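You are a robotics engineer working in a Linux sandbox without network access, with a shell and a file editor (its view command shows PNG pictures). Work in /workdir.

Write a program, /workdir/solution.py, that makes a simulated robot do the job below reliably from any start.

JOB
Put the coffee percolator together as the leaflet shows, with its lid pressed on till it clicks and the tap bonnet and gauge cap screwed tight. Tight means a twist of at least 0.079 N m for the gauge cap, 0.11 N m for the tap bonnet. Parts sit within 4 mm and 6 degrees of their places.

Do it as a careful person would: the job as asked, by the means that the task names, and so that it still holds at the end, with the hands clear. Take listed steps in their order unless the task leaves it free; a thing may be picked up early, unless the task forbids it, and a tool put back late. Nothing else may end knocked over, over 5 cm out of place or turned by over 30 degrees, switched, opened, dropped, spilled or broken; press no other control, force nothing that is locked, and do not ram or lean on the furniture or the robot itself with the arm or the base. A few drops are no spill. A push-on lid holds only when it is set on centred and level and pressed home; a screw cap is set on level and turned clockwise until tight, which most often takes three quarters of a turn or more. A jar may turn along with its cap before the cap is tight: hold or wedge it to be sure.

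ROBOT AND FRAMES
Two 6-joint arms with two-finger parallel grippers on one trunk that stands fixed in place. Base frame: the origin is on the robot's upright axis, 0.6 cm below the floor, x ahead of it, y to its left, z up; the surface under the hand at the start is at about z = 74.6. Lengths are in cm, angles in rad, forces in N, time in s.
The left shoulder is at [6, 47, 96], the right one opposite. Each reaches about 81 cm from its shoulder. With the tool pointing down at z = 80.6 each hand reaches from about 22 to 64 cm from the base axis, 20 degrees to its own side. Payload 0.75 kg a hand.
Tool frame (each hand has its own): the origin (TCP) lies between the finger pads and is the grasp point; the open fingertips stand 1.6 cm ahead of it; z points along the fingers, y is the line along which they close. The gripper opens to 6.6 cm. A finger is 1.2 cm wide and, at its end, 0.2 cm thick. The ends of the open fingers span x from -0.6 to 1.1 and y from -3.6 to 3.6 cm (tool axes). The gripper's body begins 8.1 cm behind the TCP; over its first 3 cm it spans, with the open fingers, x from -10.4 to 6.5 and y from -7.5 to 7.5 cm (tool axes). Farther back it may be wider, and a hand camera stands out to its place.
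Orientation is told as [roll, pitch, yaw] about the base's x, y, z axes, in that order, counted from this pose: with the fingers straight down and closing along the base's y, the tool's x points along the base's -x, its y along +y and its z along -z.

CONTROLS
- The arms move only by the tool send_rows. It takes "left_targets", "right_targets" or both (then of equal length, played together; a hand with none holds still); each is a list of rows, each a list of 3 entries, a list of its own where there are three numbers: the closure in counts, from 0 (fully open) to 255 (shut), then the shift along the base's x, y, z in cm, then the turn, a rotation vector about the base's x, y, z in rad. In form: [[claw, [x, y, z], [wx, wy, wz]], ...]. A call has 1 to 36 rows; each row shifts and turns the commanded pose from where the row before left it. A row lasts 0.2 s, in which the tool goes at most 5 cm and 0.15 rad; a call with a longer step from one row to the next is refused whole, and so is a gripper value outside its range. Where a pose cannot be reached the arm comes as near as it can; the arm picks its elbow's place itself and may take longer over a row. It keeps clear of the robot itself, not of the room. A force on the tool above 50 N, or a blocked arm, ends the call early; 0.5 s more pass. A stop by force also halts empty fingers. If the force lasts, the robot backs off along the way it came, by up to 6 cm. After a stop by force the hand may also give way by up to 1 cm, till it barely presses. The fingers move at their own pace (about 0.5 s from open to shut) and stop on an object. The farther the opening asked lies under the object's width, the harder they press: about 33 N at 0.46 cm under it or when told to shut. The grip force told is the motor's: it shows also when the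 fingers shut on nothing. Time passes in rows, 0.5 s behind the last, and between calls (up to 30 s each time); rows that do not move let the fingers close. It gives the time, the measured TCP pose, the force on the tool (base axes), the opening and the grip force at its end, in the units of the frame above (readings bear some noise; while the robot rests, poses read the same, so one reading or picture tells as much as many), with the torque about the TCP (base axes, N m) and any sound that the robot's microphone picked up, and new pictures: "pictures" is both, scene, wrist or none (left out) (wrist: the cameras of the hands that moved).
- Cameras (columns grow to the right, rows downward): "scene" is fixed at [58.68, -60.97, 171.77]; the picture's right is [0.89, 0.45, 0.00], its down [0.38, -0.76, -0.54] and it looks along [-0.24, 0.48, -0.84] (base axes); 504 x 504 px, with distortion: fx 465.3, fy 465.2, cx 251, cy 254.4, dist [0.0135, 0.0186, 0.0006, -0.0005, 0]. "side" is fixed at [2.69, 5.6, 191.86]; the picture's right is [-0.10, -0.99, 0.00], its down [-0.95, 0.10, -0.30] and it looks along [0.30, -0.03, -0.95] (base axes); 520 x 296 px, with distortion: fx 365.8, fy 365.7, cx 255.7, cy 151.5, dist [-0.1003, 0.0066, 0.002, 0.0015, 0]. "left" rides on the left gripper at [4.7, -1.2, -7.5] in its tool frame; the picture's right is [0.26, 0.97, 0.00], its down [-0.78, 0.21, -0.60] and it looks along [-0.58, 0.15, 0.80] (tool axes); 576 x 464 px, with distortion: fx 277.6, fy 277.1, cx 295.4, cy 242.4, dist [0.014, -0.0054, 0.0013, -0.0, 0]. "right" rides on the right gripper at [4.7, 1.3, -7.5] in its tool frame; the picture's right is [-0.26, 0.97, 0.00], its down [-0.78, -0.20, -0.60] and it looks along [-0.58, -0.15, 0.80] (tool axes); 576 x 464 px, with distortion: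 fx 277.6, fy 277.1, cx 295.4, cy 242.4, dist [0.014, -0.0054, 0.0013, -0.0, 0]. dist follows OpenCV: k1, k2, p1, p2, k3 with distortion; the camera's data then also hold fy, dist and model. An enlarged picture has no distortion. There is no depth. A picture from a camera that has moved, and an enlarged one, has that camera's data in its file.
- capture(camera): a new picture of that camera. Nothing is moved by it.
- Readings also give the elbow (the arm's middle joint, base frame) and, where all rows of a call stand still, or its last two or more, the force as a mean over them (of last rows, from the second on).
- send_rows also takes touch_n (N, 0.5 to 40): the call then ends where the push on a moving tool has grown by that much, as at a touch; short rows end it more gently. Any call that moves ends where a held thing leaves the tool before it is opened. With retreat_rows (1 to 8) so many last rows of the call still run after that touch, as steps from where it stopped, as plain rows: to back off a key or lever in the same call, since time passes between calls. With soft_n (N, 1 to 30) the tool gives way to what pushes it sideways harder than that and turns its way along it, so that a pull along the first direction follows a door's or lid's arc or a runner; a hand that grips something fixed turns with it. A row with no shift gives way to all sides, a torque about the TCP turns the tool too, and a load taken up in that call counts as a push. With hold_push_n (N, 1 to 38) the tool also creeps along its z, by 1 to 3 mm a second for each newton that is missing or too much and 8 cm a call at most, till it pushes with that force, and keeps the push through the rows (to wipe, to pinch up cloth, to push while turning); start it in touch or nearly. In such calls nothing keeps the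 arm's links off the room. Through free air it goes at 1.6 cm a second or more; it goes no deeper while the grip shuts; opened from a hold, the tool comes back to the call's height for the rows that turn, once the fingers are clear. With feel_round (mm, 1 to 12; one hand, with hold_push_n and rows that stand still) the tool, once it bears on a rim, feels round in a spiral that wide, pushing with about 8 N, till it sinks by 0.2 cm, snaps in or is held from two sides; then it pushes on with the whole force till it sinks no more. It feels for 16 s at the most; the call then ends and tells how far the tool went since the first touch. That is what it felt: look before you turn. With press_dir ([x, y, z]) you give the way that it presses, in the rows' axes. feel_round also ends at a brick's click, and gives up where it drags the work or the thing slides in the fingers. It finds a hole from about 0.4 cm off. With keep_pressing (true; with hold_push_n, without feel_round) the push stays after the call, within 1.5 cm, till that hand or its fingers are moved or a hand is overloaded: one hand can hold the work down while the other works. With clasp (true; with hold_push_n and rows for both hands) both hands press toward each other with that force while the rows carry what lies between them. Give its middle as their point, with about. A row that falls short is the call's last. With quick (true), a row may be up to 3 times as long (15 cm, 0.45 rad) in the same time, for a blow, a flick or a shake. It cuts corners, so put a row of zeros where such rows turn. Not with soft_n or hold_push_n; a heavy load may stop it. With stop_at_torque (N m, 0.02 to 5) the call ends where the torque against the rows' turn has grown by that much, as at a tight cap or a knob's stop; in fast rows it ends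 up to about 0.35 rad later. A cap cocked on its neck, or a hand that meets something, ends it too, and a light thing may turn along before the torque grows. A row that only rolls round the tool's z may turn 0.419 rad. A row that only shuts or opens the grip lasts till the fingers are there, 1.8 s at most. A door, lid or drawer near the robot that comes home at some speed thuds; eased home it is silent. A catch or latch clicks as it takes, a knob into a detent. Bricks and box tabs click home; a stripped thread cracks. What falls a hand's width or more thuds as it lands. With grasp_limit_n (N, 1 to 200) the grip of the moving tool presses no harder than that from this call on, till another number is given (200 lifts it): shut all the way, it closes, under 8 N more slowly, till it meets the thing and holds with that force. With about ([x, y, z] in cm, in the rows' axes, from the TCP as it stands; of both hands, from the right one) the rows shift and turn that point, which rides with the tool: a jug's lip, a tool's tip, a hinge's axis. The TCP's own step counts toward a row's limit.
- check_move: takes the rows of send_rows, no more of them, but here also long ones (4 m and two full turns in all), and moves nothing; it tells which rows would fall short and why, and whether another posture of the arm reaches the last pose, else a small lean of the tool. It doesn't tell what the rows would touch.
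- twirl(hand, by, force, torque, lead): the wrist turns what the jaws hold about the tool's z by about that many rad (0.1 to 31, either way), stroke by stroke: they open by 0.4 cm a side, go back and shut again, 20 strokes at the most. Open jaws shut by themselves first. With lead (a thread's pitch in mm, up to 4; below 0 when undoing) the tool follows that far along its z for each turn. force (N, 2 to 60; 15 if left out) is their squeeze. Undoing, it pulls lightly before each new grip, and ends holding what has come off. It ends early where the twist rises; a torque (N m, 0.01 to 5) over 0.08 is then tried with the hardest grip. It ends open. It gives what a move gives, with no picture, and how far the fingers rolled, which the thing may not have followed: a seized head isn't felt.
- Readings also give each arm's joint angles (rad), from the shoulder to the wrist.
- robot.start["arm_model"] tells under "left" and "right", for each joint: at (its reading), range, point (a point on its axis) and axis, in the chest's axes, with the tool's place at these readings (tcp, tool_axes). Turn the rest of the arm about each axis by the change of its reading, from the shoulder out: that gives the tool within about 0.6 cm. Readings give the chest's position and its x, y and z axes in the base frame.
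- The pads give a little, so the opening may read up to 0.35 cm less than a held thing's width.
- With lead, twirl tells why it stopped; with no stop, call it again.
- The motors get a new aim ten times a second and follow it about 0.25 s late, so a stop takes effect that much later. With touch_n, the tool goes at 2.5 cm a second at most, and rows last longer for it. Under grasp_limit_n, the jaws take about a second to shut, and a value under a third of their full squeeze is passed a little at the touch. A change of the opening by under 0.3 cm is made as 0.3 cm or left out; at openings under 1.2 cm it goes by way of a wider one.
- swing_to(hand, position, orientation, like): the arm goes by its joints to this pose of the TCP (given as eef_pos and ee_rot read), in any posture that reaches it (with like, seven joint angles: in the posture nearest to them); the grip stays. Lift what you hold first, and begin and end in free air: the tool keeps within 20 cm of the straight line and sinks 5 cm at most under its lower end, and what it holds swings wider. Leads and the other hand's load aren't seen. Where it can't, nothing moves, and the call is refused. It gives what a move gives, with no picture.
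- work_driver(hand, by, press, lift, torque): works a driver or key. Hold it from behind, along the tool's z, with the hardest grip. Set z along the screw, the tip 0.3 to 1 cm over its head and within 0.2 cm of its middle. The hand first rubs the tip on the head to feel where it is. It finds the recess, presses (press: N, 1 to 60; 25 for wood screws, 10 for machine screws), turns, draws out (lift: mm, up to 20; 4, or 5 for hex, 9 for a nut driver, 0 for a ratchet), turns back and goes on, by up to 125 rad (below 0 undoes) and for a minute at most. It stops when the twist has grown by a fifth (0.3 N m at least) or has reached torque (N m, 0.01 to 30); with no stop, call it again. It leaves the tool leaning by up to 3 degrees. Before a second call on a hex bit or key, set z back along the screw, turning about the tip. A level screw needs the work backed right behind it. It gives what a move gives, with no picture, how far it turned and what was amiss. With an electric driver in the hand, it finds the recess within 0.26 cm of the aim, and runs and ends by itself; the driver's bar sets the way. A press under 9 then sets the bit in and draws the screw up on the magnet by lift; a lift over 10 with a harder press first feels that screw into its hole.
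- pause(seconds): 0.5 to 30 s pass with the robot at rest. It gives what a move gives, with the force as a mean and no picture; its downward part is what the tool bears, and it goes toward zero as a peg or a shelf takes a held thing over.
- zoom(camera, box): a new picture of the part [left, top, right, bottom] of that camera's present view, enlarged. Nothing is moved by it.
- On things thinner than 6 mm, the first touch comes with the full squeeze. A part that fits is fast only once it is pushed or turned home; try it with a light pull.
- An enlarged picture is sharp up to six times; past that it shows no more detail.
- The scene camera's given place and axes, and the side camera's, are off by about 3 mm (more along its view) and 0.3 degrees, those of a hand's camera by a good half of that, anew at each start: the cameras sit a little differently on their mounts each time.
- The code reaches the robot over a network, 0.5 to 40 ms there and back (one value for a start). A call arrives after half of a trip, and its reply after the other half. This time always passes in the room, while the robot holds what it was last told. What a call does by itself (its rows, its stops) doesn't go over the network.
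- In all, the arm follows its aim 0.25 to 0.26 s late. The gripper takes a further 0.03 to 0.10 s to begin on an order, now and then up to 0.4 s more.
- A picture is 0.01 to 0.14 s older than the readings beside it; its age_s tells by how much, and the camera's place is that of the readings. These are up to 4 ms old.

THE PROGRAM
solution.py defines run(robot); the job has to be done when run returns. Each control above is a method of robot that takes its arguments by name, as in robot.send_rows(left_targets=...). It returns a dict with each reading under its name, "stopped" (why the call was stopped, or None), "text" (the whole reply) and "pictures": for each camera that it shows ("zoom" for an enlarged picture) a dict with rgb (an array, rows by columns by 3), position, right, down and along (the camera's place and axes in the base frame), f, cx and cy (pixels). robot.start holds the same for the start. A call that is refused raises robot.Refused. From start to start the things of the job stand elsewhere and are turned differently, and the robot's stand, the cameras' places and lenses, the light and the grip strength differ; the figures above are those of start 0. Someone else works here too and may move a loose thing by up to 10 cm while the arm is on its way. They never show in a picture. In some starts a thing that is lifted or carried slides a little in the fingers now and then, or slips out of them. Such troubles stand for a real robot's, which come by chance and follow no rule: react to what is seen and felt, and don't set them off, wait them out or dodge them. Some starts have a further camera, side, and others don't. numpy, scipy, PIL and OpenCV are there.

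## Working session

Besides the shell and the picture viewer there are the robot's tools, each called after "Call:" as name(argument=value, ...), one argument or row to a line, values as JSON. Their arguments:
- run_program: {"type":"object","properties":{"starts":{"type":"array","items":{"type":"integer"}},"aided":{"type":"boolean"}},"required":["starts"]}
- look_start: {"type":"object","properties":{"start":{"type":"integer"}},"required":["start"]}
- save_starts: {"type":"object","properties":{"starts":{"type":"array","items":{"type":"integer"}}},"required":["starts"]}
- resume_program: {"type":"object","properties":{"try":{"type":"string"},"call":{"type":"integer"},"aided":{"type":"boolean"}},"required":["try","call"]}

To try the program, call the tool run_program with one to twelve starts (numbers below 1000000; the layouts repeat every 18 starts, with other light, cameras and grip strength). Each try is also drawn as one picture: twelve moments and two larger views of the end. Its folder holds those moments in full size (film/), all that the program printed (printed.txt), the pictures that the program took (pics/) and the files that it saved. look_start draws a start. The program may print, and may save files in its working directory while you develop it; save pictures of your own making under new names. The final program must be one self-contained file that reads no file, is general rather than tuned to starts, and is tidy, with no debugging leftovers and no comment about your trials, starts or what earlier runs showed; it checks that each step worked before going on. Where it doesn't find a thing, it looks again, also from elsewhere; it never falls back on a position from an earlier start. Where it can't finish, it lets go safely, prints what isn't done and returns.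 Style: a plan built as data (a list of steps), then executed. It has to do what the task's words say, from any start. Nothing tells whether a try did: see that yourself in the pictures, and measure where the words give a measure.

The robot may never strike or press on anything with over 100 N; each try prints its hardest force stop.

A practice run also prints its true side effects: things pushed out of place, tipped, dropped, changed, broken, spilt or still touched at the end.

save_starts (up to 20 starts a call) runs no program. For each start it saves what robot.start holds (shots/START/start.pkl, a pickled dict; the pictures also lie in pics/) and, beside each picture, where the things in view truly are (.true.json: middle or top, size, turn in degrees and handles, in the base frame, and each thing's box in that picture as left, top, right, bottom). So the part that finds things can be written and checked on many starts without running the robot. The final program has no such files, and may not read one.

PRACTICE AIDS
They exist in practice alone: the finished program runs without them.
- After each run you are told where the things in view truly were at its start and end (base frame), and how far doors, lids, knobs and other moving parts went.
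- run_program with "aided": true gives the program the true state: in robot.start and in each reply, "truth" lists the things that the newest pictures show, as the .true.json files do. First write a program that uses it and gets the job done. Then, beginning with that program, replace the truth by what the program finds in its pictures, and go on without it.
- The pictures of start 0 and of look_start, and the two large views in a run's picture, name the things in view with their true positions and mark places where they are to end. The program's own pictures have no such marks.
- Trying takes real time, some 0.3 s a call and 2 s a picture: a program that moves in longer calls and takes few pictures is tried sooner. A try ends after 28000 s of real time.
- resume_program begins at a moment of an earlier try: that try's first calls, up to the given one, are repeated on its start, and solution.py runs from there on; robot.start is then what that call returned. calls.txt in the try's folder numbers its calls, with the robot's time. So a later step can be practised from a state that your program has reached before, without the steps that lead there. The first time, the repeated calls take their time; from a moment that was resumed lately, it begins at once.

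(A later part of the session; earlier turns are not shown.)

```bash
cd /workdir && cat parts/d_things.py parts/e_search.py parts/e_fitting.py
```

```text
# --------------------------------------------------------------------------- the things of the job

GAUGE_X, TAP_X, FLOOR, LID_HOME, THREAD_PITCH = 12.0, 17.5, 6.0, 19.2, 0.17
TAP_GRIP = Grip((TAP_X, 0, 7.2), 3.0, (0, 180))
POT = Shape("percolator pot", [
    Round(8.0, 6.2, 20, bore=7.7, edges="tsij"), Round(8.0, 5.0, 6.2, edges=""), Round(8.26, 0, 5.0),
    Round(2.8, 6.9, 7.0, bore=2.43, edges="i"), Round(2.8, 6.2, 6.25, bore=2.05, edges="i"),
    Block((0, 9.35, 16.7), (4.8, 2.7, 1.7)), Block((0, -9.35, 16.7), (4.8, 2.7, 1.7)),
    Block((12.3, 0, 7.05), (8.6, 1.45, 1.05), edges="x"),
    Round(1.49, 6.4, 8.1, bore=1.03, x=TAP_X, edges="tbs"), Round(1.3, 8.1, 8.9, bore=1.03, x=TAP_X, edges="tsi"),
    Round(1.1, 5.8, 6.6, x=TAP_X, edges=""), Round(0.6, 4.2, 5.8, x=TAP_X, edges="bs"),
    Round(1.04, 6.2, 9.0, bore=0.88, x=GAUGE_X), Round(0.9, 6.2, 7.0, x=GAUGE_X, edges=""),
    Block((9.5, 0, 16.2), (3.0, 1.18, 0.5), edges="x"),
    Round(1.24, 15.8, 16.6, bore=0.64, x=GAUGE_X, edges="tbs"), Round(0.9, 16.6, 17.4, bore=0.64, x=GAUGE_X)],
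    [Rest(20.0)],
    [TAP_GRIP, Grip((0, 9.7, 16.7), 4.8, (90, 270)), Grip((0, -9.7, 16.7), 4.8, (90, 270))],
    period=360, sure=0.16)
STEM = Shape("pump stem", [
    Round(2.0, 0, 0.7), Round(2.0, 0.7, 1.7, taper=1.5, edges="s"), Round(1.05, 4.2, 4.5, edges="t"),
    Round(0.49, 1.7, 13.2, edges="s"), Round(0.49, 13.2, 13.5, taper=0.15, edges="t")],
    [Rest(0.7), Rest(1.2, 96.9, 2.07)], [Grip((0, 0, 11.9), 1.0)], [Grip((0, 0, z), 1.0) for z in (3, 6, 9)])
SPRING = Shape("stem spring", [Round(0.79, 0, 2.05, bore=0.67)],
               [Rest(2.05), Rest(0.9, 90, 0.83)], [Grip((0, 0, 1.3), 1.65)], reversible=True)
BASKET = Shape("coffee basket", [
    Round(5.2, 0, 4.5, bore=5.03, edges="tsi"), Round(5.1, 0, 0.2, bore=0.56, edges=""), Round(0.8, 0, 4.5, bore=0.56, edges="tsi")],
    [Rest(4.5)], [Grip((0, 0, 3.3), 1.6, gape=1.8)])
SPREADER = Shape("water spreader", [Round(5.4, 0, 0.3, bore=0.56, edges="t"), Round(1.1, 0.3, 1.4, bore=0.56)],
                 [Rest(0.3)], [Grip((0, 0, 0.95), 2.2)])
LID = Shape("percolator lid", [
    Round(7.6, 0, 0.6, edges=""), Round(8.28, 0.6, 1.05, edges="t"), Round(8.28, 1.05, 2.25, taper=7.1, edges=""),
    Round(1.14, 2.25, 3.3, edges="bs"), Round(1.74, 3.3, 4.4, edges="bs"), Round(1.74, 4.4, 4.6, taper=0.1, edges="t")],
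    [Rest(1.05)], [Grip((0, 0, 3.8), 3.5)])
LIDDED_POT = replace(POT, rests=[Rest(LID_HOME + 1.05)], solids=POT.solids + [
    replace(solid, low=solid.low + LID_HOME, high=solid.high + LID_HOME) for solid in LID.solids])
SEAL = Shape("tap seal", [
    Round(0.8, 0, 0.4, taper=-0.2, edges="bs"), Round(1.0, 0.4, 1.8, edges="bs"), Round(1.0, 1.8, 2.2, taper=0.2, edges="ts")],
    [Rest(2.2), Rest(1.0, 90, 1.0)], [Grip((0, 0, 1.7), 2.0)], reversible=True, colour="orange")
BONNET = Shape("tap bonnet", [
    Round(1.76, 0, 2.1, bore=1.38, edges="tbs", ribs=0.1), Round(1.74, 1.4, 2.1, edges=""), Block((0, 0, 3.6), (1.44, 0.74, 3.0))],
    [Rest(1.8, 90, 1.8), Rest(1.5, 108, 2.35, steady=False), Rest(2.1)],
    [Grip((0, 0, 3.9), 0.8, (0, 180), 1.8, 1.8)], [Grip((0, 0, 1.2), 3.7)],
    period=180, colour="black", sure=0.2)
TUBE = Shape("gauge tube", [
    Round(0.5, 0, 0.4, bore=0.4, taper=-0.1, edges="bs"), Round(0.6, 0.4, 10, bore=0.4, edges="s"),
    Round(0.6, 10, 10.4, bore=0.4, taper=0.1, edges="tsi"),
    *(Round(0.61, band - 0.04, band + 0.04, bore=0.4, edges="tb", sight=20) for band in (2.6, 3.9, 5.2, 6.5, 7.8))],
    [Rest(0.6, 90, 0.6), Rest(10.4, steady=False)], [Grip((0, 0, 9.4), 1.2)], [Grip((0, 0, z), 1.2) for z in (5.2, 7.5)], reversible=True)
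CAP = Shape("gauge cap", [Round(1.315, 0, 2.1, bore=0.98, edges="tbs", ribs=0.07), Round(1.3, 1.4, 2.1, edges="")],
            [Rest(2.1), Rest(1.4, 90, 1.36)], [Grip((0, 0, 1.15), 2.75, gape=1.8, berth=1.4)], colour="black", sure=0.22)
HOLDER = Shape("tube holder", [Block((0, 0, 1.5), (5, 5, 3))], [Rest(3.0)], period=90)

# The table with its two leaflets, and the room to keep out of around them; the origin is mid front edge.
TABLE_DEPTH, TABLE_WIDTH = 46.0, 119.8
BENCH = Shape("table", [
    Block((37, 0, -0.02), (74, TABLE_WIDTH, 0.04), edges="xy"), Block((36.6, -37, 0.15), (19.2, 42.1, 0.3), edges="xy"),
    Block((35.3, 37, 13.5), (0.2, 42.1, 30.1), 30 * DEG, edges="yz"),
    Block((38.7, -37, 13.5), (0.2, 42.1, 30.1), -30 * DEG, edges="yz")])
SURROUNDINGS = Shape("surroundings", BENCH.solids[1:] + [
    Block((42, 37, 8), (10, 42, 16)), Block((37, -37, 11), (17, 28, 22)), Block((61, 0, 5), (28, 120, 10)),
    Block((48, -10.5, 6), (6, 6, 12)), Block((45, 93, 0), (90, 60, 40)), Block((9, 93.5, 16), (13, 60, 32))])
STAND = Shape("robot's stand", [Block((0, 0, 78), (38, 124, 12))])

# The room that an arm takes up as its hand turns over a neck; the origin is the TCP, with x toward the shoulder.
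BUSY_ARM = Shape("arm", [Round(4.5, 0, 7), Round(8, 7, 16), Round(11.5, 9, 14.5), Block((22, 0, 36), (56, 12, 40))])


@dataclass(eq=False)
class Seat:
    """Where a part belongs: on the pot or on the stem, so far along the pot's x.

    The heights are those of the part's foot: where it first engages, how deep the hand leads it, and at home.
    The marks are points of the pot to look at, and the twist is what tightens a screwed part, in N m.
    The part hovers so high over the mouth to be lined up, and is first stirred so far where it catches.
    """
    part: Shape
    on: Shape
    x: float
    mouth: float
    depth: float
    home: float
    marks: np.ndarray
    twist: float = 0.0
    hover: float = 2.2
    stir: float = 0.15

    @property
    def over(self):
        return self.mouth + self.hover

    @property
    def inside(self):
        return max(self.mouth - 0.9, self.depth - 0.25)

    @property
    def engaged(self):
        return min(self.inside + 0.55, self.mouth - 0.2)


# --------------------------------------------------------------------------- finding things on the table

CELL = 0.2
SURE = 0.2


def find_bench(views, arms):
    """The table stands before the robot, some way below its shoulders."""
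    below = arms[0].shoulder[2] - 22
    rough = [fit(Thing(BENCH, frame((x, y, below))), views[::2], Leeway((3, 3, 0.8), (0, 0, 0.08)))
             for x in (24, 32) for y in (-8, 0, 8)]
    return fit(max(rough, key=lambda result: result.share).thing, views, Leeway((0.5, 0.5, 0.4), (0, 0, 0.01)))


def best_views(thing, views, others, count):
    """The views that show the thing largest."""
    def size(view):
        pixels, depth = view.project(points)
        shown = view.shows(pixels)
        for other in others:
            shown &= ~other.hides(view.eye, points)
        return np.mean(shown * view.focal[0] / depth)

    points = carry(thing.pose, thing.shape.points[::1 + len(thing.shape.points) // 40])
    return sorted(views, key=size, reverse=True)[:count]


def resting(shape, rest, spot, yaw):
    """A thing at rest with its middle over a spot of the table."""
    axes = about(Z, yaw) @ about(Y, rest.tilt * DEG)
    return Thing(shape, frame(spot + rest.height * Z - axes[:, 2] * [1, 1, 0] * shape.height / 2, axes))


def resting_leeway(thing, shift, rise):
    """The freedom of a thing that stands or lies on the table."""
    spin = min(0.15, 2 * shift / thing.shape.radius) if thing.shape.period else 0
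    if thing.axis[2] > 0.9:
        return Leeway((shift, shift, rise), (0, 0, spin))
    return Leeway((shift, shift, rise), (spin, 0.03, 0.1), frame(thing.middle, about(Z, bearing(thing.axis))))


def has_its_colour(thing, views):
    """Whether the thing looks orange or black if it should, and not orange otherwise."""
    body = 0.85 * (carry(thing.pose, thing.shape.points) - thing.middle) + thing.middle
    ring = thing.place + (thing.shape.radius + 3) * heading(np.arange(0, math.tau, 0.5))
    inside, outside = [], []
    for view in views:
        for colours, points in ((inside, body), (outside, ring)):
            pixels = view.project(points)[0]
            column, row = pixels[view.shows(pixels)].round().astype(int).T
            colours.extend(view.rgb[row, column])
    if not inside or not outside:
        return False
    red, green, blue = np.median(inside, axis=0)
    if thing.shape.colour == "black":
        return np.percentile(np.max(inside, axis=1), 15) < 0.4 * np.percentile(outside, 70)
    return (red > 1.25 * green and red > 1.6 * blue + 15) == (thing.shape.colour == "orange")


def prolongations(thing):
    """The shifts that prolong a lying rod; unlike a line of the furniture, its edges must not go on there."""
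    is_rod = thing.shape.height > 8 and abs(thing.axis[2]) < 0.5
    return np.outer([1, -1] if is_rod else [], (thing.shape.height + 1) * heading(bearing(thing.axis)))


class TableMap:
    """The table seen from above: the edges on which the views agree, at any height over it."""

    def __init__(self, bench, views):
        self.bench, self.views, self.layers = bench, views, {}
        x, y = np.meshgrid(np.arange(-6, TABLE_DEPTH + 4, CELL), np.arange(-TABLE_WIDTH / 2 - 4, TABLE_WIDTH / 2 + 4, CELL))
        self.points = carry(bench.pose, np.stack([x, y, 0 * x], -1))
        covered = Thing(SURROUNDINGS, bench.pose).hides(1e4 * Z, self.points.reshape(-1, 3)).reshape(x.shape)
        self.on_table = (x > 0) & (np.abs(y) < TABLE_WIDTH / 2) & ~ndimage.binary_dilation(covered, iterations=5)

    def edges(self, height):
        """Complex numbers with the clearness of each cell's edge and twice the angle of its normal."""
        if height not in self.layers:
            total, count = 0, 1.0
            for view in self.views:
                pixels, depth = view.project(self.points + height * Z)
                plan = cv2.remap(view.rgb, pixels.astype(np.float32), None, cv2.INTER_LINEAR)
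                plan = 16 * np.sqrt(plan.astype(np.float32) + 10)
                slope = (cv2.Scharr(plan, -1, 1, 0) + 1j * cv2.Scharr(plan, -1, 0, 1)) / 32
                weight = view.shows(pixels) * np.minimum(25 / depth, 1.5) ** 2
                total = total + weight * np.sum(slope ** 2, -1) / (np.sum(np.abs(slope) ** 2, -1) + 150)
                count = count + weight
            self.layers[height] = ndimage.gaussian_filter(total / count, 0.6).astype(np.complex64)
        return self.layers[height]

    def match(self, thing, height):
        """How well the thing's outline from above matches with its middle on each cell."""
        eye = thing.middle + [0.1, 0, 1e4]
        points, directions = thing.outline(eye)
        used = ~thing.hides(eye, points) & ((np.abs(points[:, 2] - height) < 0.05) | (thing.axis[2] < 0.9))
        used &= np.abs(directions[:, 2]) < 0.5
        offsets, wanted = points[used] - thing.middle, -np.exp(2j * bearing(directions[used])) / used.sum()
        beyond = prolongations(thing)
        column, row = np.round(np.concatenate([offsets, *(offsets + beyond[:, None])])[:, :2] / CELL).astype(int).T
        half = max(np.abs(column).max(), np.abs(row).max())
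        stamp = np.zeros((2 * half + 1, 2 * half + 1), complex)
        np.add.at(stamp, (row + half, column + half), np.concatenate([wanted] + [-0.35 * wanted] * len(beyond)))
        edges = self.edges(height)
        return cv2.filter2D(edges.real, -1, stamp.real) + cv2.filter2D(edges.imag, -1, stamp.imag)

    def likely_things(self, shape, rest, free, count):
        yaws = np.arange(0, 360 if rest.tilt else 90 if shape is HOLDER else 1, 10) * DEG
        things = [resting(shape, rest, np.zeros(3), yaw) for yaw in yaws]
        matches = np.array([self.match(thing, rest.outline) * free for thing in things])
        for _ in range(count):
            k, row, column = np.unravel_index(matches.argmax(), matches.shape)
            yield Thing(shape, frame(self.points[row, column], self.bench.pose[:3, :3]) @ things[k].pose)
            matches[np.cos(yaws - yaws[k]) > 0.8, max(row - 8, 0):row + 9, max(column - 8, 0):column + 9] = 0

    def find(self, shape, others):
        """The best few matches for the shape anywhere on the table where no other thing is."""
        taken = [thing.distance(self.points + height * Z) < 0.5 for thing in others for height in (0.1, 1.0)]
        free = self.on_table & ~ndimage.binary_fill_holes(np.any(taken, axis=0))
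        for rest in shape.rests:
            for thing in self.likely_things(shape, rest, free, 1 if shape is POT else 4):
                views = best_views(thing, self.views, others, 8)
                result = fit(best_spin(thing, views, others), views, resting_leeway(thing, 0.25, 0.15), others)
                result.share -= max((fit(Thing(shape, shifted(result.thing.pose, shift)), views, JUST_THERE, others).share
                                     for shift in prolongations(result.thing)), default=0)
                if not has_its_colour(result.thing, views):
                    result.share /= 3
                if rest is not shape.rests[0]:
                    result.share *= 0.75
                yield result


def best_spin(thing, views, others):
    """The thing turned about its own axis as the views suggest."""
    if not thing.shape.period:
        return thing

    def support(turned):
        found = sightings(turned, views, others, turned.place, np.zeros((1, 6)))
        return sum(s.support(np.zeros((1, 1)), 0.3 * step * thing.shape.radius * s.scale)[0] - 0.15 * s.weights.sum()
                   for s in found)

    step = min(0.25, 0.8 / thing.shape.radius)
    spins = frame(axes=about(Z, np.arange(0, thing.shape.period * DEG, step)))
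    return max((Thing(thing.shape, pose) for pose in thing.pose @ spins), key=support)


# --------------------------------------------------------------------------- fitting shapes to pictures

@dataclass
class Leeway:
    """How far a thing may be from where it is supposed: shifts along given axes and turns about them."""
    shifts: tuple
    turns: tuple = (0, 0, 0)
    origin: np.ndarray = None

    def moves(self, thing):
        """The pivot, and one row of shift and turn for each freedom."""
        origin = frame(thing.place) if self.origin is None else self.origin
        sizes = np.r_[self.shifts, self.turns]
        return origin[:3, 3], (np.kron(np.eye(2), origin[:3, :3].T) * sizes[:, None])[sizes > 0]


JUST_THERE = Leeway((0.04, 0.04, 0.04))


def moved(thing, pivot, move):
    return Thing(thing.shape, frame(pivot + move[:3], rot(move[3:])) @ frame(-pivot) @ thing.pose)


class Sighting:
    """The edges of a thing that one view should show, and how their pixels go along with its moves."""

    def __init__(self, thing, view, others, pivot, moves):
        points, directions = thing.outline(view.eye)
        pixels, depth = view.project(points)
        along = (view.project(points + 0.01 * directions)[0] - pixels) * (100 * depth / view.focal[0])[:, None]
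        seen = view.shows(pixels) & (depth > 1)
        for hiding in [thing, *others, *(load for load in view.loads if load.shape is not thing.shape)]:
            if seen.any():
                seen[seen] = ~hiding.hides(view.eye, points[seen], 0.02 if hiding is thing else -0.03)
        self.view, self.seen, self.pixels = view, seen, pixels[seen]
        self.normals = unit(along[seen, ::-1] * [1, -1]).astype(np.float32)
        self.weights = np.minimum(norm(along[seen]), 1)
        self.scale = view.focal[0] / depth[seen].mean() if seen.any() else 1.0
        shifts = moves[:, None, :3] + np.cross(moves[:, None, 3:], points[seen] - pivot)
        self.flow = (view.project(points[seen] + 1e-3 * shifts)[0] - self.pixels) * 1e3

    def level(self, width):
        """The size of picture in which an edge is about so many pixels wide."""
        return int(np.clip(math.log2(max(width, 1)), 0, 5))

    def support(self, guesses, width):
        pixels = self.pixels + np.tensordot(guesses, self.flow, 1)
        return self.view.edges_at(pixels, self.normals, self.level(width))[1] @ self.weights

    def nearest_edges(self, width):
        """For each pixel, how far along its normal an edge is and how clear."""
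        level = self.level(width / 2.5)
        steps = np.arange(-12, 13) * max(width / 5, 0.5)
        pixels = self.pixels[:, None] + steps[:, None] * self.normals[:, None]
        strength, clear = self.view.edges_at(pixels, self.normals[:, None], level)
        strength = ndimage.gaussian_filter1d(strength, 0.8, axis=1)
        left, here, right = strength[:, :-2], strength[:, 1:-1], strength[:, 2:]
        clear = clear[:, 1:-1] * ((here > left) & (here >= right))
        best = np.arange(len(here)), np.argmax(clear * np.sqrt(here) * np.exp(-0.5 * (steps[1:-1] / width) ** 2), 1)
        fine = 0.5 * (right - left)[best] / np.maximum((2 * here - left - right)[best], 1e-6)
        return steps[1:-1][best[1]] + np.clip(fine, -1, 1) * (steps[1] - steps[0]), clear[best]


@dataclass
class Fit:
    """A thing as the views show it, with the share of its edge points that they bear out, of so many expected."""
    thing: Thing
    share: float = 0.0
    expected: float = 0.0


def sightings(thing, views, others, pivot, moves):
    found = (Sighting(thing, view, others, pivot, moves) for view in views)
    return [sighting for sighting in found if len(sighting.pixels) >= 6]


def rough_guesses(found, freedoms):
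    """Searches the leeway from coarse to fine; returns the few guesses that lay most edges right."""
    random = np.random.default_rng(0)
    across = np.concatenate([np.sum(s.flow * s.normals, -1) / s.scale for s in found], 1)
    effects, directions = np.linalg.eigh(across @ across.T / across.shape[1])
    effects = np.sqrt(np.maximum(effects, 1e-12))
    finest = max(0.015, 0.5 / max(s.scale for s in found))
    grain = finest
    while np.prod(np.maximum(4 * effects / grain, 1)) > 1200:
        grain *= 1.2
    guesses = random.uniform(-2, 2, (1500, freedoms))
    guesses[:300] /= 2
    while True:
        support = sum(s.support(guesses, grain * s.scale) for s in found) * np.exp(-0.012 * np.sum(guesses ** 2, 1))
        kept = []
        for _ in range(8):
            kept.append(guesses[support.argmax()])
            support[norm((guesses - kept[-1]) @ directions * effects) < 1.5 * grain] *= 0.01
        if grain < finest:
            return kept[:3]
        spread = random.normal(size=(50, 1, freedoms)) * np.minimum(0.6 * grain / effects, 0.5) @ directions.T
        guesses = np.concatenate([kept, *(kept + spread)])
        grain *= 0.6


def refine(thing, views, others, pivot, moves, guess):
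    """Draws the thing's outline onto the nearest edges, by least squares."""
    for reach in (0.08, 0.05, 0.03, 0.025):
        found = sightings(moved(thing, pivot, guess @ moves), views, others, pivot + guess @ moves[:, :3], moves)
        if not found:
            return Fit(thing)
        widths = [max(reach * s.scale, 0.6 + 12 * reach) for s in found]
        edges = [s.nearest_edges(width) for s, width in zip(found, widths)]
        off = np.concatenate([edge[0] / width for edge, width in zip(edges, widths)])
        slope = np.concatenate([np.sum(s.flow * s.normals, -1) / width for s, width in zip(found, widths)], 1)
        counts = np.concatenate([s.weights for s in found])
        clear = counts * np.concatenate([edge[1] for edge in edges])
        step = np.zeros(len(moves))
        for _ in range(5):
            weight = clear / (1 + (off - step @ slope) ** 2) ** 2
            step = np.linalg.solve(slope * weight @ slope.T + np.eye(len(moves)), slope @ (weight * off) - guess)
        guess = guess + step
    return Fit(moved(thing, pivot, guess @ moves), weight.sum() / max(counts.sum(), 25 * len(views)), counts.sum())


def fit(thing, views, leeway, others=()):
    """The pose within the leeway in which the thing's outline best matches the edges in the views."""
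    pivot, moves = leeway.moves(thing)
    found = sightings(thing, views, others, pivot, moves)
    if not found:
        return Fit(thing)
    return max((refine(thing, views, others, pivot, moves, guess) for guess in rough_guesses(found, len(moves))),
               key=lambda result: result.share)


def fit_firmly(thing, views, narrow, wide, others=()):
    """The fit within the narrow leeway, unless the wide one gives a clearly better match."""
    close, far = fit(thing, views, narrow, others), fit(thing, views, wide, others)
    return far if close.share < 0.85 * far.share else close
```

```bash
cd /workdir && cat parts/g_shop.py parts/i_plan.py
```

```text
# --------------------------------------------------------------------------- the workshop

# Poses of the left hand, mirrored for the right: x, y, z, and its turn and forward lean in degrees.
READY, PARKED = (26, 36, 108, 0, 0), (24, 50, 108, 0, 0)
TOUR = [(26, 56, 104, -50, 20), (36, 52, 106, -10, 0), (40, 50, 108, -90, 0), (30, 46, 116, -40, 25), (22, 40, 98, 10, 15),
        (34, 38, 106, 0, -15), (42, 34, 108, -80, 10), (38, 30, 106, 85, -10), (36, 26, 106, 40, 0), (22, 24, 104, 0, 0),
        (36, 14, 100, -50, 48), (43, 13, 106, -35, 26), (30, 8, 104, 0, 10), (24, 10, 104, -85, 5)]
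TOUR_SHIFTS = [(0, 0, 3.5), (-3, 3, 5), (-2, -2, 7)]
NEXT_TABLE_Y, OVER_NEXT_TABLE = 44, 111
ORDER_OF_SEARCH = (POT, LID, BASKET, SPREADER, HOLDER, TUBE, STEM, SEAL, BONNET, CAP, SPRING)


def posture(arm, values):
    x, y, z, turn, lean = values
    side = np.sign(arm.shoulder[1])
    if side * y > NEXT_TABLE_Y:
        z = max(z, OVER_NEXT_TABLE)
    return frame((x, side * y, z), about(Z, side * turn * DEG) @ about(Y, -lean * DEG) @ FINGERS_DOWN)


def is_parked(arm):
    return norm(arm.pose[:3, 3] - posture(arm, PARKED)[:3, 3]) < 4


@dataclass
class Load:
    """What a hand holds, with its pose in the tool frame.

    While it is carried, the poses in which it and the tool were as it was taken are kept, too.
    """
    shape: Shape
    grip: Grip
    pose: np.ndarray
    taken_from: np.ndarray = None
    taken_with: np.ndarray = None


class Workshop(Body):
    """What is known of the table and its things, and the looks and moves that go by it."""

    def __init__(self, robot):
        super().__init__(robot)
        self.bench, self.tours, self.pot_slips = None, 0, False
        self.things, self.fitted, self.brought, self.doubted = {}, {}, {}, []

    @property
    def table(self):
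        return self.bench.place[2]

    @property
    def pot(self):
        return self.things[POT]

    def other(self, arm):
        return self.arms[arm is self.arms[0]]

    def fixtures(self):
        return [Thing(SURROUNDINGS, self.bench.pose), Thing(STAND, frame())]

    def on_pot(self):
        return [Thing(shape, self.pot.pose @ pose) for shape, pose in self.fitted.items()]

    def obstacles(self, *without):
        return self.fixtures() + [thing for thing in [*self.things.values(), *self.on_pot()] if thing.shape not in without]

    def riding_points(self, arm):
        points = hand_points(arm, max(arm.opening, OPEN * (1 - arm.claw / 255)))
        return np.r_[points, carry(arm.load.pose, arm.load.shape.points)] if arm.load else points

    def go(self, arm, pose):
        way = find_way(arm, arm.solve(pose), self.riding_points(arm), self.obstacles(), self.table)
        if way is None:
            raise Trouble(f"the {arm.side} arm finds no clear way")
        for q in way:
            self.swing({arm: q}, pace=2.0 if arm.load else 3.0, rest=3)

    def park(self, arm):
        if not is_parked(arm):
            self.go(arm, posture(arm, PARKED))

    def travel(self, arm, pose):
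        """Takes a hand to a pose, with the other one out of its way unless that is at work."""
        if not self.other(arm).load:
            self.park(self.other(arm))
        self.go(arm, pose)

    def look(self, arm, points=None, margin=0.7):
        """A new view from a hand's camera, enlarged round the points if there are any."""
        if points is None:
            return View(arm, self.robot.capture(camera=arm.side)["pictures"][arm.side])
        local = carry(inverse(arm.pose @ arm.mount), points)
        corners = np.concatenate([(local[:, :2] + side) / np.maximum(local[:, 2:], 1) for side in (margin, -margin)])
        corners = np.clip(corners * arm.lens["f"] + [arm.lens["cx"], arm.lens["cy"]], 0, arm.picture_size - 1)
        half = (arm.picture_size - 1) / 2 * np.clip(np.max(np.ptp(corners, axis=0) / arm.picture_size), 0.18, 1)
        middle = np.clip((corners.min(0) + corners.max(0)) / 2, half, arm.picture_size - 1 - half)
        box = np.r_[middle - half, middle + half].round().astype(int).tolist()
        return View(arm, self.robot.zoom(camera=arm.side, box=box)["pictures"]["zoom"])

    def tour(self):
        """Views of the whole table from both hands, from somewhat other places each time."""
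        def angles(*values):
            return {arm: arm.solve(posture(arm, value + np.r_[shift, 0, 0])) for arm, value in zip(self.arms, values)}

        views, shift = [], TOUR_SHIFTS[(self.tours - 1) % len(TOUR_SHIFTS)] if self.tours else (0, 0, 0)
        self.tours += 1
        for arm in self.arms:
            arm.set_opening(OPEN)
        self.swing(angles(READY, READY))
        for values in zip(TOUR, TOUR[::-1]):
            pictures = self.swing(angles(*values), rest=3, pictures="wrist")["pictures"]
            views += [View(arm, pictures[arm.side]) for arm in self.arms]
        self.swing({arm: arm.solve(posture(arm, PARKED)) for arm in self.arms})
        return views

    def survey(self, doubted=None):
        """Looks over the whole table and finds each thing that is not yet on the pot.

        A part that has given trouble may have been mistaken, so a match at its old place counts for less.
        """
        self.doubted += [thing for thing in self.things.values() if thing.shape is doubted]
        views = self.tour()
        if self.bench is None:
            if calibrate(self.arms, views) < 150:
                raise Trouble("the views of the hand cameras don't agree")
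            self.bench = find_bench(views, self.arms).thing
        table_map, things = TableMap(self.bench, views), {}
        for shape in ORDER_OF_SEARCH:
            if shape not in self.fitted and (thing := self.locate(shape, table_map, things)):
                things[shape] = thing
        if POT not in things:
            raise Trouble("the pot is not to be seen")
        self.things = things

    def locate(self, shape, table_map, found):
        """The thing of that shape among those not found so far, or None."""
        def trust(result):
            doubts = sum(old.shape is shape and norm(old.middle - result.thing.middle) < 1.5 for old in self.doubted)
            return result.share * 0.85 ** doubts

        others = [self.fixtures()[0], *found.values()]
        if shape is TUBE and HOLDER in found:
            tube = Thing(TUBE, shifted(found[HOLDER].pose, 0.5 * Z))
            in_holder = fit(tube, best_views(tube, table_map.views, others, 8), Leeway((0.15, 0.15, 0.05)), others)
            if in_holder.share >= 0.7 * SURE:
                return in_holder.thing
        guises = [POT, LIDDED_POT] if shape is POT and LID in self.brought else [shape]
        matches = [result for guise in guises for result in table_map.find(guise, others) if result.share >= SURE]
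        return Thing(shape, max(matches, key=trust).thing.pose) if matches else None


# --------------------------------------------------------------------------- the plan

def rings(x, *circles):
    """Points on level circles, each given by its radius and height, round an axis of the pot."""
    return np.concatenate([radius * heading(np.arange(0, math.tau, 0.3)) + [x, 0, height] for radius, height in circles])


WELL, RIM, STEM_TOP = rings(0, (2.5, 7.0)), rings(0, (8.0, 20.0)), rings(0, (1.0, 19.9), (1.0, 18.0))
TAP, GAUGE = rings(TAP_X, (1.3, 8.9), (1.5, 7.0)), rings(GAUGE_X, (0.9, 17.4), (1.25, 15.8))
ATTEMPTS = 7

PLAN = [
    ("find the pot and its parts", Workshop.survey),
    ("stand the pump stem in the well", put_on, Seat(STEM, POT, 0, 7.0, FLOOR, FLOOR, WELL, hover=14.5), lower),
    ("slide the spring onto the stem", put_on, Seat(SPRING, STEM, 0, 19.5, 15.5, 10.5, STEM_TOP), lower),
    ("slide the basket onto the stem", put_on, Seat(BASKET, STEM, 0, 19.5, 12.8, 12.7, STEM_TOP), lower),
    ("lay the spreader on the basket", put_on, Seat(SPREADER, STEM, 0, 19.5, 17.2, 17.2, STEM_TOP), lower),
    ("press the lid on till it clicks", put_on, Seat(LID, POT, 0, 20.0, 19.3, LID_HOME, RIM, stir=0.3), press_home),
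    ("push the seal into the tap", put_on, Seat(SEAL, POT, TAP_X, 8.9, 7.9, 7.8, TAP, hover=3.2), work_in),
    ("screw the tap bonnet tight", put_on, Seat(BONNET, POT, TAP_X, 8.9, 8.6, 8.1, TAP, 0.11, hover=3.2), screw_tight),
    ("slide the gauge tube into its sockets", put_on, Seat(TUBE, POT, GAUGE_X, 17.4, 8.8, 8.0, GAUGE), lower),
    ("screw the gauge cap tight", put_on, Seat(CAP, POT, GAUGE_X, 17.4, 17.1, 16.6, GAUGE, 0.079, hover=3.2), screw_tight),
    ("take the hands away", free_hands),
]
SEATS = [arguments[0] for _, skill, *arguments in PLAN if skill is put_on]


def attempt(shop, text, skill, *arguments):
    """Carries out a step; after a trouble it frees the hands, looks at everything anew and tries again."""
    for number in range(ATTEMPTS):
        try:
            if number:
                free_hands(shop)
            if number and skill is put_on:
                shop.survey(doubted=arguments[0].part)
            skill(shop, *arguments)
            print(f"Done: {text}.")
            return True
        except (Trouble, shop.robot.Refused) as trouble:
            print(f"Trouble while trying to {text}: {trouble}")
    return False


def run(robot):
    shop = Workshop(robot)
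    for number, step in enumerate(PLAN):
        if not attempt(shop, *step):
            attempt(shop, *PLAN[-1])
            print("Not done: " + "; ".join(text for text, *_ in PLAN[number:-1] or PLAN[-1:]) + ".")
            return
```

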